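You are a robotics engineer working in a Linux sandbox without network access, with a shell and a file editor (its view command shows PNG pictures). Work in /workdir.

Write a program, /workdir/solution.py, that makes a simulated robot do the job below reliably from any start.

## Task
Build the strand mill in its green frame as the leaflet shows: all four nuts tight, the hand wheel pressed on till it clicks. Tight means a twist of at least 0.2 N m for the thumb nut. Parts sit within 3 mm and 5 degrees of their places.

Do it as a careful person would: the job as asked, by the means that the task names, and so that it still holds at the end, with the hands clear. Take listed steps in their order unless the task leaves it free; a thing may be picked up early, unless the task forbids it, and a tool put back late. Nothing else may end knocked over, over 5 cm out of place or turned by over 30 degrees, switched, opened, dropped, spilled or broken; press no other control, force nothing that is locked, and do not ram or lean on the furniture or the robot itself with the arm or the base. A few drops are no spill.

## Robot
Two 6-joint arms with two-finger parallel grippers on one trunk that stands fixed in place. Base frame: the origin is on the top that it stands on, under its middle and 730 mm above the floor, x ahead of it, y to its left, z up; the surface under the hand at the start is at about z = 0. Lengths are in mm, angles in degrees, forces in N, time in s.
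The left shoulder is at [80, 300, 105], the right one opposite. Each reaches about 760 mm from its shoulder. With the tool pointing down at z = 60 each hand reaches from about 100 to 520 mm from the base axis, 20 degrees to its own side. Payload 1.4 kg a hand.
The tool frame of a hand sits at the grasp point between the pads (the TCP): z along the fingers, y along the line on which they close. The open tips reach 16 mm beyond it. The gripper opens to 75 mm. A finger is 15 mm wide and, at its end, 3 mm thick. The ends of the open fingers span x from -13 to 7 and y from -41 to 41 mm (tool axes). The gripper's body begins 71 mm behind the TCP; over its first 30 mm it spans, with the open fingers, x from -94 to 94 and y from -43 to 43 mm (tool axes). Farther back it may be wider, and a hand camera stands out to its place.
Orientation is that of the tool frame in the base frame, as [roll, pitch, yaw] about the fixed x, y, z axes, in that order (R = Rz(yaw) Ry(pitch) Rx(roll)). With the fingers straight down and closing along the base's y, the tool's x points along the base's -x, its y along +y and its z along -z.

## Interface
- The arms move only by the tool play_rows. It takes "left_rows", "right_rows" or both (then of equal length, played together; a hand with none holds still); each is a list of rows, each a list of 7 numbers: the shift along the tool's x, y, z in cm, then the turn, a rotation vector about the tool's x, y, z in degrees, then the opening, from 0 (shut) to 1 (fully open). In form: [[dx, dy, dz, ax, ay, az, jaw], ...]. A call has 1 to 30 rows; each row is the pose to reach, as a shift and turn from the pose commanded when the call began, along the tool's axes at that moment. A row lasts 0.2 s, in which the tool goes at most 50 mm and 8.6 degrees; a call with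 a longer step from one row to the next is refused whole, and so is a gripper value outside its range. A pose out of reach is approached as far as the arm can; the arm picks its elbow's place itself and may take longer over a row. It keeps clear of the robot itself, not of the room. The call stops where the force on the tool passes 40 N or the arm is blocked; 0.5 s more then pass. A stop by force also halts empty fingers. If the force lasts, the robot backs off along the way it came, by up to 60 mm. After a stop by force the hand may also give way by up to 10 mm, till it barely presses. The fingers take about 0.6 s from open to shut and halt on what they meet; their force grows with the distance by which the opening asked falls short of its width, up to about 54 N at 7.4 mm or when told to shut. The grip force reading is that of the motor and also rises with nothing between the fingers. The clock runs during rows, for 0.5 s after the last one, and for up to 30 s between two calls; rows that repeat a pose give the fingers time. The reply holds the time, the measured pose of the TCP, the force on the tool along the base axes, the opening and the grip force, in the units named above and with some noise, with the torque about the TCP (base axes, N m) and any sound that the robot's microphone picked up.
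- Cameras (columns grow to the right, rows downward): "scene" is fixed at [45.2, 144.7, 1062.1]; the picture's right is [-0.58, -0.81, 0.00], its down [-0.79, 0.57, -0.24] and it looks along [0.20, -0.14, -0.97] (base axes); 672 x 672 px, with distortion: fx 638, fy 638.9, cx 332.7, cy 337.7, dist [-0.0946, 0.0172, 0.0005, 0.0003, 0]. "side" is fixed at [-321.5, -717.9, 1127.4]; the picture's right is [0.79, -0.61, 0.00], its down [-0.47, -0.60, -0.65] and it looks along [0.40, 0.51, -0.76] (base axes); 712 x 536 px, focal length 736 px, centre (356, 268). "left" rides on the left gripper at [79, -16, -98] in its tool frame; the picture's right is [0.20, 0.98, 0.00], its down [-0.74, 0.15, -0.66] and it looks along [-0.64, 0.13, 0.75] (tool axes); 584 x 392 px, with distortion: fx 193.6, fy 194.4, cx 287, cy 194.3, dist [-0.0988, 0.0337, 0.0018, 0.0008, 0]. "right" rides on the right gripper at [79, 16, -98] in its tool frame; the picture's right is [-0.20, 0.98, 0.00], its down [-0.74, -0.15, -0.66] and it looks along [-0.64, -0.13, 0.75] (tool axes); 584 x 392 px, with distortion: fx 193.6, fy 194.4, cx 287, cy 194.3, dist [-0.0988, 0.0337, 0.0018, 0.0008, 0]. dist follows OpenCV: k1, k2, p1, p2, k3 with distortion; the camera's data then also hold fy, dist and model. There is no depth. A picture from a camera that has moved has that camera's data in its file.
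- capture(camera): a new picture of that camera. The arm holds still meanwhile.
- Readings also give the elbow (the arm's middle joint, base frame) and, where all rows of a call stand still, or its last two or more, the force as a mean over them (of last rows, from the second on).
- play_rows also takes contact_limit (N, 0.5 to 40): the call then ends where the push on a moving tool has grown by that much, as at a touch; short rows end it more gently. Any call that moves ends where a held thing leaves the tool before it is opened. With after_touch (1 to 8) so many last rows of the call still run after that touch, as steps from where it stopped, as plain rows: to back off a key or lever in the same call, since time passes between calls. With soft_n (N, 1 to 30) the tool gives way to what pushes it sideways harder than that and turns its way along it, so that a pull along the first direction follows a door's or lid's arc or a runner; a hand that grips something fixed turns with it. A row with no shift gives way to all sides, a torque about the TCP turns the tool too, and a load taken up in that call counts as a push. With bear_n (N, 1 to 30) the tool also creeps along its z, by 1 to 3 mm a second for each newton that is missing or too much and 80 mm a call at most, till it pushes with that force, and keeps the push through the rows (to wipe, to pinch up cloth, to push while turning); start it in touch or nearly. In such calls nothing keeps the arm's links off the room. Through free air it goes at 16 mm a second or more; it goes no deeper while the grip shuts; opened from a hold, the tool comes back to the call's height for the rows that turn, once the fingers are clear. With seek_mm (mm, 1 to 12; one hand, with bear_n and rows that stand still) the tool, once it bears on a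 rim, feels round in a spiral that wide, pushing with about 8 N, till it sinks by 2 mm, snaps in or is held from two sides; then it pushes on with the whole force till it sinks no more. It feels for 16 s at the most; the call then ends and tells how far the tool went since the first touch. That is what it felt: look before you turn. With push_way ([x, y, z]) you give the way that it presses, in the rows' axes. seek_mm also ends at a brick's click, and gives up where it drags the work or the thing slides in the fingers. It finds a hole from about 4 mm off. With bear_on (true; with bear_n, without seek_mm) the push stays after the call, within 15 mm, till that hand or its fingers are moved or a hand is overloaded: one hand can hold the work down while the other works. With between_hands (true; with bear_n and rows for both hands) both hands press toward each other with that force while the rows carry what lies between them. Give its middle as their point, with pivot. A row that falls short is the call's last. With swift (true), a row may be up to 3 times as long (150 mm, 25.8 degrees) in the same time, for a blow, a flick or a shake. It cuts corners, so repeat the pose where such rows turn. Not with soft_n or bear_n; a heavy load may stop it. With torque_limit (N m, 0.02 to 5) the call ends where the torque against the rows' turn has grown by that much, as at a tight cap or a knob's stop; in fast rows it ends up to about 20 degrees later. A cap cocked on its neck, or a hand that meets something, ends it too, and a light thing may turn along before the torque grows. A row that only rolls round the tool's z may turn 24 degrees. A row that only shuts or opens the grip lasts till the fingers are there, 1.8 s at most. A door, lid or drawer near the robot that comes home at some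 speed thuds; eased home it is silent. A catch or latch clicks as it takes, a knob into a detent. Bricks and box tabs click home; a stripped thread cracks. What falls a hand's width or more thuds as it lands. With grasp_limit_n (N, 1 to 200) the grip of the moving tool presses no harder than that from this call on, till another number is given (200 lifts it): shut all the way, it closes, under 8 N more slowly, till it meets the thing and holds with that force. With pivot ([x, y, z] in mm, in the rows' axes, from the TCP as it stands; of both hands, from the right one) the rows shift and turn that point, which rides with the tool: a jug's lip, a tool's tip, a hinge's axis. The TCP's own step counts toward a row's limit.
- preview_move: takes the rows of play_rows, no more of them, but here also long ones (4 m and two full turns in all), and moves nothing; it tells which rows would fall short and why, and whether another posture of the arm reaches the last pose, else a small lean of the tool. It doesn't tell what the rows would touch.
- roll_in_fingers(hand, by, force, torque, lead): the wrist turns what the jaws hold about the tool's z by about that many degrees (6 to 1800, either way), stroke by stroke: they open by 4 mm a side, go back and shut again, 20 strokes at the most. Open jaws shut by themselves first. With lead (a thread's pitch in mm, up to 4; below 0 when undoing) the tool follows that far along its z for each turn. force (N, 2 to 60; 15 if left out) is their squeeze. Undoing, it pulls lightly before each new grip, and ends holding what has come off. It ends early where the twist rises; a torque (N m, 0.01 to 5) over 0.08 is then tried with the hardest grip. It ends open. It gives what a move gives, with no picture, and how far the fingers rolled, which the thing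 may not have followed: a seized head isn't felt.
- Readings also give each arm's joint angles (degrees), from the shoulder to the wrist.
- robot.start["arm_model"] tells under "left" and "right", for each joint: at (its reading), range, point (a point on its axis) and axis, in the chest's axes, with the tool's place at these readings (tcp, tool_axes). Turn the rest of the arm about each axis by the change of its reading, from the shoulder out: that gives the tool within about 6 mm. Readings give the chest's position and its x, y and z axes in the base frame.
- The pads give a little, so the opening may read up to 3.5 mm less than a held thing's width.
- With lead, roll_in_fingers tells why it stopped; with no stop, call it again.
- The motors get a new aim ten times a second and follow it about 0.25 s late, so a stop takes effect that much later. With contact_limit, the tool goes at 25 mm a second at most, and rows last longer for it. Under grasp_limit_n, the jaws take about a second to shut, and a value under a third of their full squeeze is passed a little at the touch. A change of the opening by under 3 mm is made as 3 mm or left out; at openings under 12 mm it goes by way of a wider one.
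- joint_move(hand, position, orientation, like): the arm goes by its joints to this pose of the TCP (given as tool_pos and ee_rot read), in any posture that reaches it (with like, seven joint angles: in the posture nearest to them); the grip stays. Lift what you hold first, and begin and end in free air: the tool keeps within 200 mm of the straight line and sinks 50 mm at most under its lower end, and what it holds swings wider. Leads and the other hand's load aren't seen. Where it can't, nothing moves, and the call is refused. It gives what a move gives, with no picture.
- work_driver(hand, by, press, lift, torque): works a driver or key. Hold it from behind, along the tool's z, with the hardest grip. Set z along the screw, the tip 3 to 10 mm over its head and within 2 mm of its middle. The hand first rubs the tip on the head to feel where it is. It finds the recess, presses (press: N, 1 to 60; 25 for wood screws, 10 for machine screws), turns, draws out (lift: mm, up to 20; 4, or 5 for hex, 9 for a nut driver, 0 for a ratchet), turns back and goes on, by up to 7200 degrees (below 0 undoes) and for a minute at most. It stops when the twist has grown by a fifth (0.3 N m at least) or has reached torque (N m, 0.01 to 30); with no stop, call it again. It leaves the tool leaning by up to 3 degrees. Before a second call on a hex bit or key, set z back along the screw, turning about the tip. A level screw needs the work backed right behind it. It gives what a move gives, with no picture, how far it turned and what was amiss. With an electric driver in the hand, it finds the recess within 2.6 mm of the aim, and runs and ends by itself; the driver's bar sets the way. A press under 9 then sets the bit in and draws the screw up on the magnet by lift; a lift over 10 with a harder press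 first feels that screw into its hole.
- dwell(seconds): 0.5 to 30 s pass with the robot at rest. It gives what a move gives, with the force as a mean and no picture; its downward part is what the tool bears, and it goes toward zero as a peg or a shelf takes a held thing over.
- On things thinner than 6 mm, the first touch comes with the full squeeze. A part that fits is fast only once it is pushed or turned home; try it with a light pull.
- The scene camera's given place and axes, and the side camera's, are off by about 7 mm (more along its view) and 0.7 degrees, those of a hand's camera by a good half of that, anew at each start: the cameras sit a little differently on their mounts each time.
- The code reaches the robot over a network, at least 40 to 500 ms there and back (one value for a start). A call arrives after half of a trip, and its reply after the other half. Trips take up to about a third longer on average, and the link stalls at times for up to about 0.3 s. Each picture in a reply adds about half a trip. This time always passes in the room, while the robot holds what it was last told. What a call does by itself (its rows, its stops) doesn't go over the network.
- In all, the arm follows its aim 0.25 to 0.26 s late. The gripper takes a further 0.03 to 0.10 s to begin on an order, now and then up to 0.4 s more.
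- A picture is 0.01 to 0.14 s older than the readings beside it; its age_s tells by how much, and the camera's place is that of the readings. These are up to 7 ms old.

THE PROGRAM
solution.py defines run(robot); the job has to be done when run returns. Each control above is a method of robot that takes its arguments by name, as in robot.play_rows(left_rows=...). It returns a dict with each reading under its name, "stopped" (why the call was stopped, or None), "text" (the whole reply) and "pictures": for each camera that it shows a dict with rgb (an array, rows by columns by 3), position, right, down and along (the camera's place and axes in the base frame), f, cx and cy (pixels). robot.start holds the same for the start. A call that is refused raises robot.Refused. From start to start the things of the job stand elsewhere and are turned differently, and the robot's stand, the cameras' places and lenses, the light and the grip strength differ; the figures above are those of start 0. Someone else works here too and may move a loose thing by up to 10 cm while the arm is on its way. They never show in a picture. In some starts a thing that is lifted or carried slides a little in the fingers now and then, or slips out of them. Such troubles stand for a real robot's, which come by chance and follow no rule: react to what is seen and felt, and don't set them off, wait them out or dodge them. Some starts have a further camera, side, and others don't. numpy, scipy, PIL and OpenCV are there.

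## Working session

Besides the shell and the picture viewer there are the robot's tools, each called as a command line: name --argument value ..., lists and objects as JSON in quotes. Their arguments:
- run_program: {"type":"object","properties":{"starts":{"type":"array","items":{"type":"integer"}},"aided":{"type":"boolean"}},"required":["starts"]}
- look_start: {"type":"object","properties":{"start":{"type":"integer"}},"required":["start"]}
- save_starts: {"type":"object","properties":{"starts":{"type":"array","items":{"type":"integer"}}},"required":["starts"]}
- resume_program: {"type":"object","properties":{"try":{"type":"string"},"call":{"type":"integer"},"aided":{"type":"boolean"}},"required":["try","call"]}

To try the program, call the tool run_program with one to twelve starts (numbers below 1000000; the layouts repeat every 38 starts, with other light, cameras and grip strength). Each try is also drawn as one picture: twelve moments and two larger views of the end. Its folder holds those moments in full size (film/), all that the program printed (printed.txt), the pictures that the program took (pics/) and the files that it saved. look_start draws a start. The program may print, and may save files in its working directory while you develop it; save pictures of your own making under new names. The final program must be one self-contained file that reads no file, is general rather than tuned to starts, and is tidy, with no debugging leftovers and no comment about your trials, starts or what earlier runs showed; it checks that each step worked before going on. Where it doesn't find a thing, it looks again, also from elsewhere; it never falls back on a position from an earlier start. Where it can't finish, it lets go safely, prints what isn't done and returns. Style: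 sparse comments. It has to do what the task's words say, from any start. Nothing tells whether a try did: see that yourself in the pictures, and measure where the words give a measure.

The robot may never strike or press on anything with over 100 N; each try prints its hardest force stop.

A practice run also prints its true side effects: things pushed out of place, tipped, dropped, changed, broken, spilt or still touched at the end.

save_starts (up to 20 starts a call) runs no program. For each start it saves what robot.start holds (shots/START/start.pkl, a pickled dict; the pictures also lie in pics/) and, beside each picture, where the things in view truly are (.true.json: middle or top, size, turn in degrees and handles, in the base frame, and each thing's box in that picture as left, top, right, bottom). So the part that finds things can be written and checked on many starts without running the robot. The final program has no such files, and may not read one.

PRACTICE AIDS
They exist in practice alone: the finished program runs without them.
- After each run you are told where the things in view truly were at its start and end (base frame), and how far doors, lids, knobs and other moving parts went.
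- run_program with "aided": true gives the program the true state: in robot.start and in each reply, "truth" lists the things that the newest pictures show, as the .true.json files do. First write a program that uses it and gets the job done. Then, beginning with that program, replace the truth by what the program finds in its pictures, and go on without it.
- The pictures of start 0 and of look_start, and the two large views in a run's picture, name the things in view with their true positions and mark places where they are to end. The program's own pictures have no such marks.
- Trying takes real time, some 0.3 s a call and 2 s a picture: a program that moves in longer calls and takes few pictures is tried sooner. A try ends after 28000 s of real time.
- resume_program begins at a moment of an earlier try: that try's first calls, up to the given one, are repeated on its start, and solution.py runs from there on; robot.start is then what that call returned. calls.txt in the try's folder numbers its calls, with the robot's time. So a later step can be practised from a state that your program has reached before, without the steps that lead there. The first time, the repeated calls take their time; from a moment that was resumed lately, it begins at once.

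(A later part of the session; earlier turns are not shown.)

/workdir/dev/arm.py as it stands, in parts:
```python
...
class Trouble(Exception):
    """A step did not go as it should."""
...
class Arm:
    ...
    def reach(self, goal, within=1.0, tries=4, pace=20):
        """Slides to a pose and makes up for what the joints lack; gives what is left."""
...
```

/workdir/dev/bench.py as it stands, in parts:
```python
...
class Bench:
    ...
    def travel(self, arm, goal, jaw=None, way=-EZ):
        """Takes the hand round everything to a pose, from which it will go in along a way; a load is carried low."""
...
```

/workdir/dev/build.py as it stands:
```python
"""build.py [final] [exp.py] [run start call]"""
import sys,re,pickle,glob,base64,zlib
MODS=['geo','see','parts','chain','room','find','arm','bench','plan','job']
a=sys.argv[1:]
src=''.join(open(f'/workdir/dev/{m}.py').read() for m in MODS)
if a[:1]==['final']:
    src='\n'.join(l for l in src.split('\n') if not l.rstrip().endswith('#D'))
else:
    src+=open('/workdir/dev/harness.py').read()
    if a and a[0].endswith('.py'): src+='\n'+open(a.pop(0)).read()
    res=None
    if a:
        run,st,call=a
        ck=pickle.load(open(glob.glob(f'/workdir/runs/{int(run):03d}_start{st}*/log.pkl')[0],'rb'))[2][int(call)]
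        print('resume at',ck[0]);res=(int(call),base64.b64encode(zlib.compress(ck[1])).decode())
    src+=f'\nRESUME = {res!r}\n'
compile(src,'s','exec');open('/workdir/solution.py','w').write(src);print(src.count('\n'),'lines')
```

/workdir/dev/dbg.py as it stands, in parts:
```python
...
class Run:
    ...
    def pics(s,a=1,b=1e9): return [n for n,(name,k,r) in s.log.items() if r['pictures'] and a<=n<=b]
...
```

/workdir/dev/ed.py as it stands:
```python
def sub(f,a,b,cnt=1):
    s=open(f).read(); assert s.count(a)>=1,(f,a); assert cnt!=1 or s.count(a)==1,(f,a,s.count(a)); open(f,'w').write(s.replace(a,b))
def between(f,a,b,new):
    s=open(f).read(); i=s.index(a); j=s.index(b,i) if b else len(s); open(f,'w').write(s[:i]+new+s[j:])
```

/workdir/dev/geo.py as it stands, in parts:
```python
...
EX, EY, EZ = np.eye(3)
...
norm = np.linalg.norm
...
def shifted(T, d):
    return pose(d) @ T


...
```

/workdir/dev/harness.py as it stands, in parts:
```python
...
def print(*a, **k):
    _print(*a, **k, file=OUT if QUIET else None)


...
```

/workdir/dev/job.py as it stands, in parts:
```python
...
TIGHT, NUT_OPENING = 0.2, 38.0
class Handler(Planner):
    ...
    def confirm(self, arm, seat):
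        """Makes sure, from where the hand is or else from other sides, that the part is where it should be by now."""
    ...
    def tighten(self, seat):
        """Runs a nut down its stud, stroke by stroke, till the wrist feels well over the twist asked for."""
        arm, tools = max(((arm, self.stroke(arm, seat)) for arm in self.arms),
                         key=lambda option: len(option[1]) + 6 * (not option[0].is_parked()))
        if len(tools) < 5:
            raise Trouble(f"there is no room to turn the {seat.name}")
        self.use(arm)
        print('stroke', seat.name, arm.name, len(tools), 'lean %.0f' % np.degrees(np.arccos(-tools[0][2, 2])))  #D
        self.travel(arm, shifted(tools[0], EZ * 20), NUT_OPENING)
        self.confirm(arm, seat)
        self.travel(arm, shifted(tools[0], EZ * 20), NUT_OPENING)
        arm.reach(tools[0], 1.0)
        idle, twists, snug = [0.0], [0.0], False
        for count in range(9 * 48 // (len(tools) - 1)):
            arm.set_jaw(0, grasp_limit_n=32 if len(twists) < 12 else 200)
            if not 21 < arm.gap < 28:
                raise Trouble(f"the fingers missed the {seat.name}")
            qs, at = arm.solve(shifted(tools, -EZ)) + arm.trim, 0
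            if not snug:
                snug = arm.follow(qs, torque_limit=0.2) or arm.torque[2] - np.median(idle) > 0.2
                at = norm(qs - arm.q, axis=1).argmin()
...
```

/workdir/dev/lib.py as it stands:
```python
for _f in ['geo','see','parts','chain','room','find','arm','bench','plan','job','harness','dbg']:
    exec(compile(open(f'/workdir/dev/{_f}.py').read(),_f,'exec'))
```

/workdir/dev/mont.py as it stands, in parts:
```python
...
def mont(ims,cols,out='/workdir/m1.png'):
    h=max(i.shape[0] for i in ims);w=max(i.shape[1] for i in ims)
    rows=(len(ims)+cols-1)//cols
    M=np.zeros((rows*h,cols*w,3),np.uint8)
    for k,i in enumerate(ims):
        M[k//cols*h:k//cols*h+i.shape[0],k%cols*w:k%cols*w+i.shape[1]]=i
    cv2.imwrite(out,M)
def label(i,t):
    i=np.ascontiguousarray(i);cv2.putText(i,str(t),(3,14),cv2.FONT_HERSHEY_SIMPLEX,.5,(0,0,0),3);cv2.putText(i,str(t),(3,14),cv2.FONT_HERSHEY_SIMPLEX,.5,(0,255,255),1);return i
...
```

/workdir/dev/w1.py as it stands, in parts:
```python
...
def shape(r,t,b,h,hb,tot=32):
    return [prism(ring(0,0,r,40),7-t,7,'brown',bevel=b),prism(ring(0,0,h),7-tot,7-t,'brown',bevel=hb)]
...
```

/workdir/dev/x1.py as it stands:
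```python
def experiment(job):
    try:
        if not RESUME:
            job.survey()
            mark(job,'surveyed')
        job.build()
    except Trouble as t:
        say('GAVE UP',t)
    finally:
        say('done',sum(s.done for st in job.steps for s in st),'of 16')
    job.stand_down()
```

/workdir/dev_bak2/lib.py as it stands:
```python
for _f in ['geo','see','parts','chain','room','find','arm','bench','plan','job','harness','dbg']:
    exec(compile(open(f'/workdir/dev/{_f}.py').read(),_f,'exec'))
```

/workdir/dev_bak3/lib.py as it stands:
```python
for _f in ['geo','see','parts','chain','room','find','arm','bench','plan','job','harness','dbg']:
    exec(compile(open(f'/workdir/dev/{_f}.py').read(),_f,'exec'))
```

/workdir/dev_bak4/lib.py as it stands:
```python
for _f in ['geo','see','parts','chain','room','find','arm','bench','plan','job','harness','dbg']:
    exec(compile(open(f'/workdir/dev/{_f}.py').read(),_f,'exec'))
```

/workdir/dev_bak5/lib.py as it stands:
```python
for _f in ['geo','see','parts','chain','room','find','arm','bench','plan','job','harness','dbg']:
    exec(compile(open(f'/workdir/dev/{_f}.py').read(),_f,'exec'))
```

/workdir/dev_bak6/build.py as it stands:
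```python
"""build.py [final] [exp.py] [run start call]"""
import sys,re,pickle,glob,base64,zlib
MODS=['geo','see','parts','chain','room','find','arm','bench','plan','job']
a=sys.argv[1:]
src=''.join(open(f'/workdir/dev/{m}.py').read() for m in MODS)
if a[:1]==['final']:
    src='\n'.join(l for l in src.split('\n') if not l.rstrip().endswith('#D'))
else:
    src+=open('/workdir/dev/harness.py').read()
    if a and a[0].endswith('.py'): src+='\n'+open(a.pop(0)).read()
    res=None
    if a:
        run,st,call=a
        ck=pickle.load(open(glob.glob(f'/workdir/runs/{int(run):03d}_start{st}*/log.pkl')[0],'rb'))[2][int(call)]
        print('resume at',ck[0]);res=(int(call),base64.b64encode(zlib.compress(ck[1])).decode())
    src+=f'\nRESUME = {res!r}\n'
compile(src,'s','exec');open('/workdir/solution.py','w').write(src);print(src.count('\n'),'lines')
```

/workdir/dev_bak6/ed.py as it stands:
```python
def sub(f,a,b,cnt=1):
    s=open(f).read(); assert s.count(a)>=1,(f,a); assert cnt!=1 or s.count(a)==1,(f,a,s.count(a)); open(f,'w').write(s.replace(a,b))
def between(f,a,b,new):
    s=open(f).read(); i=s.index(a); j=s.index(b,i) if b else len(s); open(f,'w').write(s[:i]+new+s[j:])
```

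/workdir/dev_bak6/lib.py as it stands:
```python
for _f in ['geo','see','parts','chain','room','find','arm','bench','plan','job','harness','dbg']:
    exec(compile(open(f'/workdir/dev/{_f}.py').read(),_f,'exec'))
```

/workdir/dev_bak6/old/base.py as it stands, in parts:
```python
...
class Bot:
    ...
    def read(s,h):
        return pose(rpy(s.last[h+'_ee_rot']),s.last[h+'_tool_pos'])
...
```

View /workdir/m1.png

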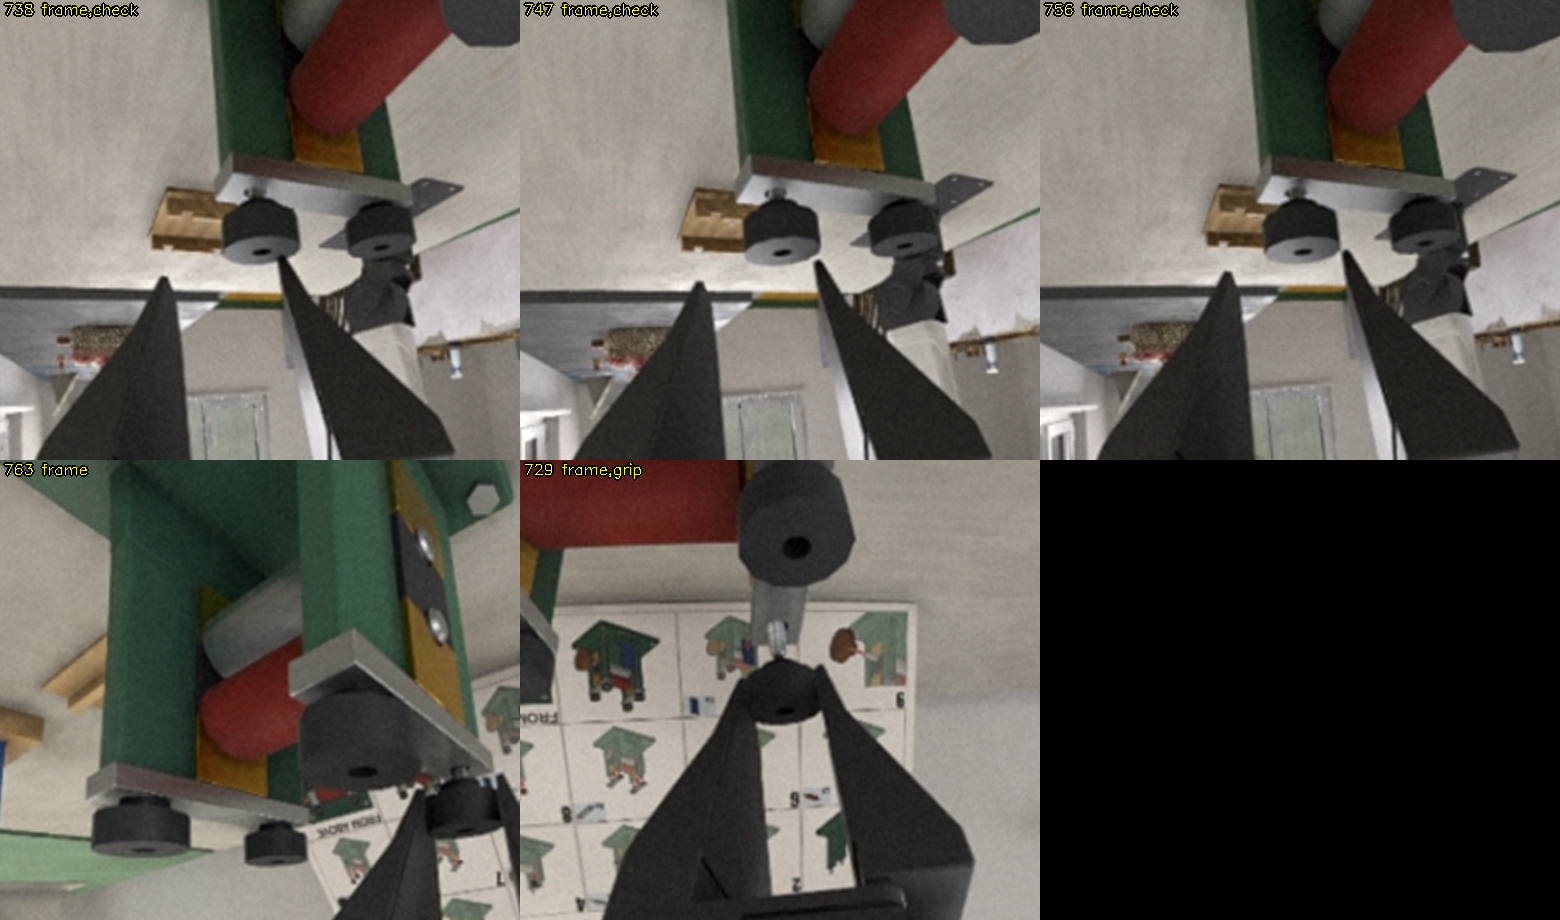

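```bash
cd /workdir/dev; python3 - <<'EOF'
exec(open('/workdir/dev/lib.py').read())
R=Run(35,29);ims=[]
c=[]
for n in R.pics():
    p=R.pic(n)
    if p['rgb'].shape[0]==392: c.append((p['along'][2],p['along'][0],n))
c.sort(reverse=True)
fw=[x for x in c if x[1]>0.6][:3]
for n in [756]+[x[2] for x in fw]:
    ims.append(label(cv2.resize(R.pic(n)['rgb'][::-1,::-1,::-1],None,fx=1.3,fy=1.3),n))
mont(ims,2);print(fw)
EOF
```

```text
[(np.float64(-0.1007), np.float64(0.9901), 831), (np.float64(-0.1285), np.float64(0.9917), 15), (np.float64(-0.1445), np.float64(0.9055), 763)]
```

View /workdir/m1.png

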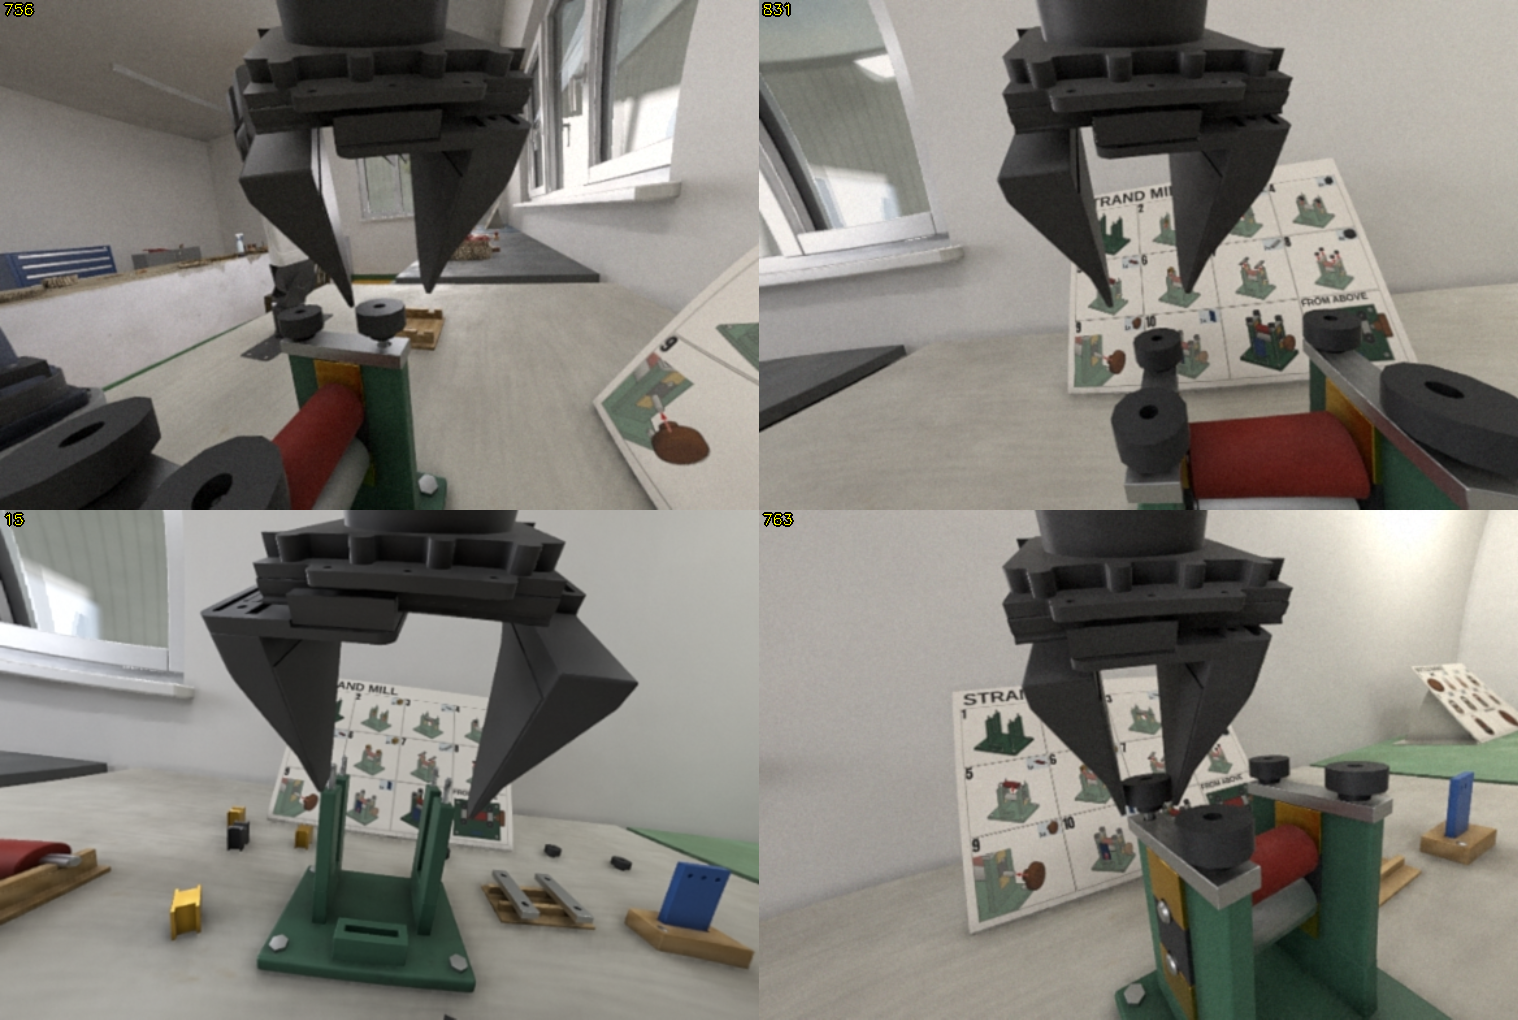

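```bash
cd /workdir/dev; python3 - <<'EOF'
from ed import *
sub('job.py','''        self.travel(arm, shifted(tools[0], EZ * 20), NUT_OPENING)
        self.confirm(arm, seat)
        self.travel(arm, shifted(tools[0], EZ * 20), NUT_OPENING)
        arm.reach(tools[0], 1.0)
''','''        above = shifted(tools[0], EZ * 20)
        self.travel(arm, above, NUT_OPENING)
        self.confirm(arm, seat)
        self.travel(arm, above, NUT_OPENING)
        arm.reach(above, 1.5)
        if norm(arm.reach(tools[0], 1.0)[:3]) > 4:
            raise Trouble(f"the fingers do not get round the {seat.name}")
''')
EOF
python3 build.py x1.py
```

```text
2435 lines
```

run_program --starts '[24,27,3,54,32,34,35,36]' --aided true

```text
start 24: the program ran to its end; ended at 1956 s after 890 calls; force stops 0; side effects: none; picture: runs/036_start24/film.png
truly, at the start (base frame, mm): brass bearing block middle [423.0, 180.0, 13.0], turned 98.0 degrees; black spacer block middle [182.0, 83.0, 16.0], turned 158.0 degrees; brass bearing block middle [296.0, 152.0, 13.0], turned -96.0 degrees; brass bearing block middle [447.0, 339.0, 13.0], turned 18.0 degrees; black spacer block middle [447.0, 114.0, 16.0], turned 84.0 degrees; brass bearing block middle [257.0, 226.0, 13.0], turned -59.0 degrees; steel roller middle [253.0, 334.0, 25.0], turned 0.0 degrees; red rubber roller middle [317.0, 345.0, 25.0], turned 0.0 degrees; clamp bar middle [365.0, -146.0, 18.0], turned -90.0 degrees; clamp bar middle [365.0, -204.0, 18.0], turned -90.0 degrees; blue strand guide middle [335.0, -310.0, 46.0], turned -90.0 degrees; thumb nut middle [450.0, -19.0, 8.0], turned -88.0 degrees; thumb nut middle [237.0, -157.0, 8.0], turned -36.0 degrees; thumb nut middle [228.0, -339.0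, 8.0], turned -42.0 degrees; thumb nut middle [332.0, -432.0, 8.0], turned -87.0 degrees; wooden hand wheel middle [144.0, -144.0, 16.0], turned -176.0 degrees
truly, at the end (base frame, mm): brass bearing block middle [335.0, -35.0, 58.0], turned 90.0 degrees; black spacer block middle [335.0, 55.0, 87.0], turned -90.0 degrees; brass bearing block middle [335.0, 55.0, 115.0], turned -90.0 degrees; brass bearing block middle [335.0, 55.0, 58.0], turned 90.0 degrees; black spacer block middle [335.0, -35.0, 87.0], turned 89.0 degrees; brass bearing block middle [335.0, -35.0, 115.0], turned -90.0 degrees; steel roller middle [335.0, 1.0, 71.0], turned 0.0 degrees; red rubber roller middle [335.0, 10.0, 102.0], turned 180.0 degrees; clamp bar middle [335.0, 56.0, 132.0], turned -90.0 degrees; clamp bar middle [336.0, -36.0, 132.0], turned -90.0 degrees; blue strand guide middle [277.0, 10.0, 57.0], turned -90.0 degrees; thumb nut middle [361.0, 55.0, 144.0], turned -56.0 degrees; thumb nut middle [309.0, 55.0, 144.0], turned 6.0 degrees; thumb nut middle [309.0, -35.0, 144.0], turned -118.0 degrees; thumb nut middle [361.0, -35.0, 144.0], turned -150.0 degrees; wooden hand wheel middle [334.0, -69.0, 71.0], turned 0.0 degrees
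rocked lower left brass block 3 59 0.7 50
peck front right thumb nut [0. 0.] [ 0.07 -0.76] 0.2 729
peck front right thumb nut [0. 1.] [-0.    0.73] 0.3 733
!sound 856 snap
done 16 of 16
calls 890 cpu 55

start 27: the program ran to its end; ended at 1630 s after 889 calls; force stops 0; side effects: none; picture: runs/036_start27/film.png
truly, at the start (base frame, mm): brass bearing block middle [432.0, 369.0, 13.0], turned -52.0 degrees; black spacer block middle [459.0, 220.0, 16.0], turned 76.0 degrees; brass bearing block middle [420.0, 294.0, 13.0], turned -161.0 degrees; brass bearing block middle [306.0, 471.0, 13.0], turned 17.0 degrees; black spacer block middle [543.0, 229.0, 16.0], turned -110.0 degrees; brass bearing block middle [508.0, 276.0, 13.0], turned -162.0 degrees; steel roller middle [557.0, 411.0, 25.0], turned -45.0 degrees; red rubber roller middle [610.0, 373.0, 25.0], turned -45.0 degrees; clamp bar middle [296.0, -8.0, 18.0], turned -135.0 degrees; clamp bar middle [255.0, -49.0, 18.0], turned -135.0 degrees; blue strand guide middle [159.0, -103.0, 46.0], turned -135.0 degrees; thumb nut middle [277.0, 192.0, 8.0], turned 5.0 degrees; thumb nut middle [244.0, 257.0, 8.0], turned 42.0 degrees; thumb nut middle [66.0, -139.0, 8.0], turned 12.0 degrees; thumb nut middle [309.0, 293.0, 8.0], turned 123.0 degrees; wooden hand wheel middle [119.0, 59.0, 16.0], turned 131.0 degrees
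truly, at the end (base frame, mm): brass bearing block middle [354.0, 92.0, 58.0], turned -135.0 degrees; black spacer block middle [418.0, 156.0, 87.0], turned 45.0 degrees; brass bearing block middle [354.0, 92.0, 115.0], turned -135.0 degrees; brass bearing block middle [418.0, 156.0, 58.0], turned -135.0 degrees; black spacer block middle [354.0, 92.0, 87.0], turned -135.0 degrees; brass bearing block middle [417.0, 156.0, 115.0], turned -135.0 degrees; steel roller middle [379.0, 117.0, 71.0], turned 135.0 degrees; red rubber roller middle [385.0, 123.0, 102.0], turned 135.0 degrees; clamp bar middle [418.0, 155.0, 132.0], turned -135.0 degrees; clamp bar middle [353.0, 93.0, 132.0], turned -135.0 degrees; blue strand guide middle [344.0, 165.0, 57.0], turned 45.0 degrees; thumb nut middle [399.0, 174.0, 144.0], turned -38.0 degrees; thumb nut middle [335.0, 110.0, 144.0], turned 63.0 degrees; thumb nut middle [436.0, 137.0, 144.0], turned 33.0 degrees; thumb nut middle [372.0, 74.0, 144.0], turned 81.0 degrees; wooden hand wheel middle [330.0, 68.0, 71.0], turned 135.0 degrees
slid spacer block 154 [-2.62 -0.06 -1.03 -0.08 -0.   -0.18]
!sound 851 snap
done 16 of 16
calls 889 cpu 48

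start 3: the program ran to its end; ended at 1877 s after 950 calls; force stops 0; side effects: none; picture: runs/036_start3/film.png
truly, at the start (base frame, mm): brass bearing block middle [383.0, 419.0, 13.0], turned -139.0 degrees; black spacer block middle [166.0, 208.0, 16.0], turned -63.0 degrees; brass bearing block middle [457.0, 274.0, 13.0], turned -147.0 degrees; brass bearing block middle [462.0, 202.0, 13.0], turned 20.0 degrees; black spacer block middle [501.0, 235.0, 16.0], turned 53.0 degrees; brass bearing block middle [571.0, 242.0, 13.0], turned -102.0 degrees; steel roller middle [557.0, 411.0, 25.0], turned -45.0 degrees; red rubber roller middle [610.0, 373.0, 25.0], turned -45.0 degrees; clamp bar middle [296.0, -8.0, 18.0], turned -135.0 degrees; clamp bar middle [255.0, -49.0, 18.0], turned -135.0 degrees; blue strand guide middle [159.0, -103.0, 46.0], turned -135.0 degrees; thumb nut middle [190.0, 360.0, 8.0], turned 107.0 degrees; thumb nut middle [303.0, 338.0, 8.0], turned 9.0 degrees; thumb nut middle [205.0, -216.0, 8.0], turned -92.0 degrees; thumb nut middle [254.0, 172.0, 8.0], turned 159.0 degrees; wooden hand wheel middle [87.0, 121.0, 16.0], turned -98.0 degrees
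truly, at the end (base frame, mm): brass bearing block middle [354.0, 92.0, 58.0], turned -135.0 degrees; black spacer block middle [418.0, 156.0, 87.0], turned -135.0 degrees; brass bearing block middle [354.0, 92.0, 115.0], turned -135.0 degrees; brass bearing block middle [418.0, 156.0, 58.0], turned 45.0 degrees; black spacer block middle [354.0, 92.0, 87.0], turned 45.0 degrees; brass bearing block middle [417.0, 156.0, 115.0], turned -136.0 degrees; steel roller middle [379.0, 117.0, 71.0], turned 135.0 degrees; red rubber roller middle [385.0, 123.0, 102.0], turned 135.0 degrees; clamp bar middle [354.0, 93.0, 132.0], turned -135.0 degrees; clamp bar middle [416.0, 156.0, 132.0], turned -136.0 degrees; blue strand guide middle [344.0, 165.0, 57.0], turned 45.0 degrees; thumb nut middle [372.0, 74.0, 144.0], turned -70.0 degrees; thumb nut middle [399.0, 174.0, 144.0], turned -53.0 degrees; thumb nut middle [436.0, 137.0, 144.0], turned -161.0 degrees; thumb nut middle [335.0, 110.0, 144.0], turned -176.0 degrees; wooden hand wheel middle [330.0, 68.0, 71.0], turned -45.0 degrees
slid spacer block 188 [-1.89 -0.08 -1.91 -0.06  0.27  0.28]
!stopped 226 stopped in row 5 (left hand): the held thing left the tool; the commanded pose is now the measured o
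TROUBLE 226 the left arm stopped in row 5 (left hand): the held thing left the tool; the commanded pos
forget red roller [-18.64 338.5   59.08] 226
part red roller [-17.79 332.96  28.02] 0 1.0 0.59 0.63 228
TROUBLE 393 the thumb nut does not lie as it did
forget thumb nut [-211.99   93.24    8.  ] 395
part thumb nut [-135.27  143.57    8.  ] 6 1.0 0.72 0.28 395
part spacer block [103.14  26.49  14.4 ] 88 0.0 0.59 0.30 395
set down thumb nut [ -91.58 -258.84] -5 750
peck back left thumb nut [0. 0.] [0.36 0.06] 1.2 776
!sound 909 snap
done 16 of 16
calls 950 cpu 77

start 54: the program ran to its end; ended at 2069 s after 934 calls; force stops 0; side effects: none; picture: runs/036_start54/film.png
truly, at the start (base frame, mm): brass bearing block middle [423.0, 340.0, 13.0], turned 50.0 degrees; black spacer block middle [652.0, 255.0, 16.0], turned -40.0 degrees; brass bearing block middle [506.0, 184.0, 13.0], turned -166.0 degrees; brass bearing block middle [469.0, 412.0, 13.0], turned 64.0 degrees; black spacer block middle [361.0, 340.0, 16.0], turned -49.0 degrees; brass bearing block middle [556.0, 229.0, 13.0], turned -96.0 degrees; steel roller middle [557.0, 411.0, 25.0], turned -45.0 degrees; red rubber roller middle [610.0, 373.0, 25.0], turned -45.0 degrees; clamp bar middle [296.0, -8.0, 18.0], turned -135.0 degrees; clamp bar middle [255.0, -49.0, 18.0], turned -135.0 degrees; blue strand guide middle [159.0, -103.0, 46.0], turned -135.0 degrees; thumb nut middle [352.0, 253.0, 8.0], turned 47.0 degrees; thumb nut middle [112.0, 193.0, 8.0], turned -77.0 degrees; thumb nut middle [326.0, 302.0, 8.0], turned -100.0 degrees; thumb nut middle [218.0, -126.0, 8.0], turned -17.0 degrees; wooden hand wheel middle [36.0, -125.0, 16.0], turned 55.0 degrees
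truly, at the end (base frame, mm): brass bearing block middle [354.0, 92.0, 58.0], turned 45.0 degrees; black spacer block middle [418.0, 156.0, 87.0], turned -135.0 degrees; brass bearing block middle [354.0, 92.0, 115.0], turned -135.0 degrees; brass bearing block middle [417.0, 156.0, 58.0], turned 45.0 degrees; black spacer block middle [354.0, 92.0, 87.0], turned -135.0 degrees; brass bearing block middle [417.0, 156.0, 115.0], turned 45.0 degrees; steel roller middle [379.0, 117.0, 71.0], turned 135.0 degrees; red rubber roller middle [387.0, 125.0, 102.0], turned 135.0 degrees; clamp bar middle [417.0, 155.0, 132.0], turned -136.0 degrees; clamp bar middle [353.0, 92.0, 132.0], turned -135.0 degrees; blue strand guide middle [344.0, 165.0, 57.0], turned 45.0 degrees; thumb nut middle [335.0, 110.0, 144.0], turned -28.0 degrees; thumb nut middle [372.0, 74.0, 144.0], turned -24.0 degrees; thumb nut middle [399.0, 174.0, 144.0], turned -128.0 degrees; thumb nut middle [436.0, 137.0, 144.0], turned -57.0 degrees; wooden hand wheel middle [330.0, 67.0, 71.0], turned -45.0 degrees
peck left spacer block [0. 0.] [ 0.5  -1.29] -3.2 192
peck left spacer block [-0.5  1. ] [0.42 0.26] -3.0 197
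!stopped 294 stopped in row 13 (left hand): the held thing left the tool; the commanded pose is now the measured 
!sound 294 thud
TROUBLE 294 the left arm stopped in row 13 (left hand): the held thing left the tool; the commanded po
forget brass block [ 14.11  94.47 216.42] 294
part brass block [174.15 197.14  13.  ] 24 1.0 0.83 0.32 296
set down brass block [-226.81  168.04] -3 321
!sound 895 snap
done 16 of 16
calls 934 cpu 59

start 32: the program ran to its end; ended at 1810 s after 958 calls; force stops 0; side effects: none; picture: runs/036_start32/film.png
truly, at the start (base frame, mm): brass bearing block middle [233.0, 22.0, 13.0], turned -67.0 degrees; black spacer block middle [196.0, -35.0, 16.0], turned 93.0 degrees; brass bearing block middle [347.0, 74.0, 13.0], turned -84.0 degrees; brass bearing block middle [100.0, 171.0, 13.0], turned -55.0 degrees; black spacer block middle [454.0, -199.0, 16.0], turned -155.0 degrees; brass bearing block middle [335.0, 115.0, 13.0], turned -71.0 degrees; steel roller middle [253.0, 234.0, 25.0], turned 0.0 degrees; red rubber roller middle [317.0, 245.0, 25.0], turned 0.0 degrees; clamp bar middle [365.0, -246.0, 18.0], turned -90.0 degrees; clamp bar middle [365.0, -304.0, 18.0], turned -90.0 degrees; blue strand guide middle [335.0, -410.0, 46.0], turned -90.0 degrees; thumb nut middle [205.0, 106.0, 8.0], turned 123.0 degrees; thumb nut middle [111.0, -110.0, 8.0], turned -97.0 degrees; thumb nut middle [397.0, -477.0, 8.0], turned -137.0 degrees; thumb nut middle [441.0, -43.0, 8.0], turned 53.0 degrees; wooden hand wheel middle [167.0, -237.0, 16.0], turned 149.0 degrees
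truly, at the end (base frame, mm): brass bearing block middle [335.0, -135.0, 58.0], turned -90.0 degrees; black spacer block middle [335.0, -45.0, 87.0], turned 90.0 degrees; brass bearing block middle [335.0, -135.0, 115.0], turned -90.0 degrees; brass bearing block middle [335.0, -45.0, 58.0], turned -90.0 degrees; black spacer block middle [335.0, -135.0, 87.0], turned -90.0 degrees; brass bearing block middle [335.0, -45.0, 115.0], turned -90.0 degrees; steel roller middle [335.0, -99.0, 71.0], turned -180.0 degrees; red rubber roller middle [335.0, -90.0, 102.0], turned 0.0 degrees; clamp bar middle [335.0, -44.0, 132.0], turned -90.0 degrees; clamp bar middle [334.0, -135.0, 132.0], turned -90.0 degrees; blue strand guide middle [276.0, -90.0, 57.0], turned 90.0 degrees; thumb nut middle [361.0, -135.0, 144.0], turned 94.0 degrees; thumb nut middle [361.0, -45.0, 144.0], turned -160.0 degrees; thumb nut middle [309.0, -135.0, 144.0], turned -174.0 degrees; thumb nut middle [309.0, -45.0, 144.0], turned -74.0 degrees; wooden hand wheel middle [335.0, -169.0, 71.0], turned 180.0 degrees
set down brass block [-132.6   124.15] -5 88
TROUBLE 96 the brass block does not lie as it did
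forget brass block [-132.54  120.83   13.  ] 102
part brass block [-67.92 121.48  13.  ] 172 1.0 0.86 0.57 102
!stopped 385 stopped in row 6 (right hand): the held thing left the tool; the commanded pose is now the measured 
TROUBLE 385 the right arm stopped in row 6 (right hand): the held thing left the tool; the commanded p
forget clamp bar [  35.87 -108.02  174.59] 385
part clamp bar [ 72.39 -95.69   4.  ] 11 1.0 0.29 0.41 387
set down clamp bar [-183.29   74.85] -3 409
!sound 923 snap
done 16 of 16
calls 958 cpu 78

start 34: the program ran to its end; ended at 1626 s after 888 calls; force stops 0; side effects: none; picture: runs/036_start34/film.png
truly, at the start (base frame, mm): brass bearing block middle [469.0, 343.0, 13.0], turned -144.0 degrees; black spacer block middle [249.0, -194.0, 16.0], turned -9.0 degrees; brass bearing block middle [291.0, 249.0, 13.0], turned -114.0 degrees; brass bearing block middle [401.0, 164.0, 13.0], turned -163.0 degrees; black spacer block middle [207.0, 172.0, 16.0], turned -46.0 degrees; brass bearing block middle [437.0, 264.0, 13.0], turned -93.0 degrees; steel roller middle [253.0, 384.0, 25.0], turned 0.0 degrees; red rubber roller middle [317.0, 395.0, 25.0], turned 0.0 degrees; clamp bar middle [365.0, -96.0, 18.0], turned -90.0 degrees; clamp bar middle [365.0, -154.0, 18.0], turned -90.0 degrees; blue strand guide middle [335.0, -260.0, 46.0], turned -90.0 degrees; thumb nut middle [202.0, 29.0, 8.0], turned 69.0 degrees; thumb nut middle [397.0, -251.0, 8.0], turned 4.0 degrees; thumb nut middle [185.0, -328.0, 8.0], turned -95.0 degrees; thumb nut middle [283.0, -391.0, 8.0], turned -44.0 degrees; wooden hand wheel middle [226.0, -51.0, 16.0], turned -116.0 degrees
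truly, at the end (base frame, mm): brass bearing block middle [335.0, 105.0, 58.0], turned -90.0 degrees; black spacer block middle [335.0, 15.0, 87.0], turned 90.0 degrees; brass bearing block middle [335.0, 105.0, 115.0], turned -90.0 degrees; brass bearing block middle [335.0, 15.0, 58.0], turned -90.0 degrees; black spacer block middle [335.0, 105.0, 87.0], turned -90.0 degrees; brass bearing block middle [335.0, 15.0, 115.0], turned -90.0 degrees; steel roller middle [335.0, 51.0, 71.0], turned -180.0 degrees; red rubber roller middle [335.0, 60.0, 102.0], turned -180.0 degrees; clamp bar middle [335.0, 105.0, 132.0], turned -91.0 degrees; clamp bar middle [335.0, 15.0, 132.0], turned -90.0 degrees; blue strand guide middle [277.0, 60.0, 57.0], turned -90.0 degrees; thumb nut middle [361.0, 105.0, 144.0], turned 126.0 degrees; thumb nut middle [309.0, 15.0, 144.0], turned 52.0 degrees; thumb nut middle [309.0, 105.0, 144.0], turned 86.0 degrees; thumb nut middle [361.0, 15.0, 144.0], turned -89.0 degrees; wooden hand wheel middle [336.0, -19.0, 71.0], turned -180.0 degrees
!sound 847 snap
done 16 of 16
calls 888 cpu 51

start 35: the program ran to its end; ended at 1752 s after 983 calls; force stops 0; side effects: none; picture: runs/036_start35/film.png
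truly, at the start (base frame, mm): brass bearing block middle [410.0, 197.0, 13.0], turned 84.0 degrees; black spacer block middle [402.0, 121.0, 16.0], turned 82.0 degrees; brass bearing block middle [283.0, 87.0, 13.0], turned -100.0 degrees; brass bearing block middle [208.0, -62.0, 13.0], turned 135.0 degrees; black spacer block middle [436.0, -65.0, 16.0], turned 74.0 degrees; brass bearing block middle [331.0, 105.0, 13.0], turned -88.0 degrees; steel roller middle [253.0, 234.0, 25.0], turned 0.0 degrees; red rubber roller middle [317.0, 245.0, 25.0], turned 0.0 degrees; clamp bar middle [365.0, -246.0, 18.0], turned -90.0 degrees; clamp bar middle [365.0, -304.0, 18.0], turned -90.0 degrees; blue strand guide middle [335.0, -410.0, 46.0], turned -90.0 degrees; thumb nut middle [248.0, -221.0, 8.0], turned -95.0 degrees; thumb nut middle [183.0, -172.0, 8.0], turned 34.0 degrees; thumb nut middle [440.0, -156.0, 8.0], turned 29.0 degrees; thumb nut middle [364.0, -520.0, 8.0], turned 172.0 degrees; wooden hand wheel middle [176.0, -438.0, 16.0], turned -30.0 degrees
truly, at the end (base frame, mm): brass bearing block middle [335.0, -135.0, 58.0], turned -90.0 degrees; black spacer block middle [335.0, -45.0, 87.0], turned 90.0 degrees; brass bearing block middle [335.0, -45.0, 115.0], turned -90.0 degrees; brass bearing block middle [335.0, -45.0, 58.0], turned 90.0 degrees; black spacer block middle [335.0, -135.0, 87.0], turned -90.0 degrees; brass bearing block middle [335.0, -135.0, 115.0], turned -90.0 degrees; steel roller middle [335.0, -99.0, 71.0], turned -180.0 degrees; red rubber roller middle [335.0, -91.0, 102.0], turned -180.0 degrees; clamp bar middle [334.0, -45.0, 132.0], turned -90.0 degrees; clamp bar middle [335.0, -136.0, 132.0], turned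 -89.0 degrees; blue strand guide middle [276.0, -90.0, 57.0], turned 90.0 degrees; thumb nut middle [309.0, -135.0, 144.0], turned 146.0 degrees; thumb nut middle [361.0, -45.0, 144.0], turned 5.0 degrees; thumb nut middle [309.0, -45.0, 144.0], turned -97.0 degrees; thumb nut middle [361.0, -135.0, 144.0], turned 127.0 degrees; wooden hand wheel middle [335.0, -169.0, 71.0], turned 0.0 degrees
set down brass block [-171.64   99.13] -3 93
peck left spacer block [0. 0.] [ 0.11 -0.36] -2.9 194
set down spacer block [-196.49  124.29] -3 234
TROUBLE 640 the thumb nut does not lie as it did
forget thumb nut [104.84 -66.21   8.  ] 755
part thumb nut [100.87  28.94   8.  ] -1 1.0 0.71 0.60 755
!sound 925 snap
peck strand guide [0. 0.] [-0.64  0.65] -3.2 956
peck strand guide [ 0.5 -1. ] [-0.5  -0.06] -3.1 961
peck strand guide [ 1.5 -1. ] [ 1.   -1.31] -3.0 966
peck strand guide [-1.  -1.5] [-1.29 -1.05] -2.6 971
done 16 of 16
calls 983 cpu 74

start 36: the program ran to its end; ended at 1945 s after 1014 calls; force stops 0; side effects: none; picture: runs/036_start36/film.png
truly, at the start (base frame, mm): brass bearing block middle [434.0, 199.0, 13.0], turned -113.0 degrees; black spacer block middle [108.0, -58.0, 16.0], turned 174.0 degrees; brass bearing block middle [314.0, 135.0, 13.0], turned -57.0 degrees; brass bearing block middle [181.0, 45.0, 13.0], turned -45.0 degrees; black spacer block middle [184.0, 201.0, 16.0], turned -37.0 degrees; brass bearing block middle [425.0, 102.0, 13.0], turned -68.0 degrees; steel roller middle [253.0, 334.0, 25.0], turned 0.0 degrees; red rubber roller middle [317.0, 345.0, 25.0], turned 0.0 degrees; clamp bar middle [365.0, -146.0, 18.0], turned -90.0 degrees; clamp bar middle [365.0, -204.0, 18.0], turned -90.0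 degrees; blue strand guide middle [335.0, -310.0, 46.0], turned -90.0 degrees; thumb nut middle [198.0, -65.0, 8.0], turned -39.0 degrees; thumb nut middle [73.0, 66.0, 8.0], turned -141.0 degrees; thumb nut middle [205.0, 150.0, 8.0], turned -87.0 degrees; thumb nut middle [466.0, -220.0, 8.0], turned 12.0 degrees; wooden hand wheel middle [68.0, -138.0, 16.0], turned 54.0 degrees
truly, at the end (base frame, mm): brass bearing block middle [335.0, 55.0, 58.0], turned -90.0 degrees; black spacer block middle [335.0, -35.0, 87.0], turned 90.0 degrees; brass bearing block middle [335.0, -35.0, 115.0], turned -90.0 degrees; brass bearing block middle [335.0, -35.0, 58.0], turned 90.0 degrees; black spacer block middle [335.0, 55.0, 87.0], turned -90.0 degrees; brass bearing block middle [335.0, 55.0, 115.0], turned -90.0 degrees; steel roller middle [335.0, 1.0, 71.0], turned -180.0 degrees; red rubber roller middle [335.0, 11.0, 102.0], turned -180.0 degrees; clamp bar middle [335.0, 55.0, 132.0], turned -90.0 degrees; clamp bar middle [335.0, -35.0, 132.0], turned -90.0 degrees; blue strand guide middle [277.0, 10.0, 57.0], turned 90.0 degrees; thumb nut middle [309.0, 55.0, 144.0], turned 37.0 degrees; thumb nut middle [309.0, -35.0, 144.0], turned 31.0 degrees; thumb nut middle [361.0, -35.0, 144.0], turned -125.0 degrees; thumb nut middle [361.0, 55.0, 144.0], turned -72.0 degrees; wooden hand wheel middle [335.0, -69.0, 71.0], turned -180.0 degrees
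set down brass block [-19.1  197.98] -3 299
TROUBLE 867 the right hand does not get to the hand wheel
TROUBLE 878 the right hand does not get to the hand wheel
TROUBLE 889 the right hand does not get to the hand wheel
TROUBLE 907 the right hand does not get to the hand wheel
TROUBLE 923 the right hand does not get to the hand wheel
barred 937 [-0.01  1.75 -2.59  0.41 -0.88 -3.04]
slid hand wheel 946 [ 2.68 -0.29 -2.48 -0.83  1.93  2.2 ]
!sound 968 snap
peck strand guide [0. 0.] [ 0.48 -0.32] -2.5 994
peck strand guide [-1.   0.5] [-2.06  0.1 ] -1.3 998
peck strand guide [-0.5 -1.5] [-0.85 -1.14] -2.1 1003
done 16 of 16
calls 1014 cpu 81
```

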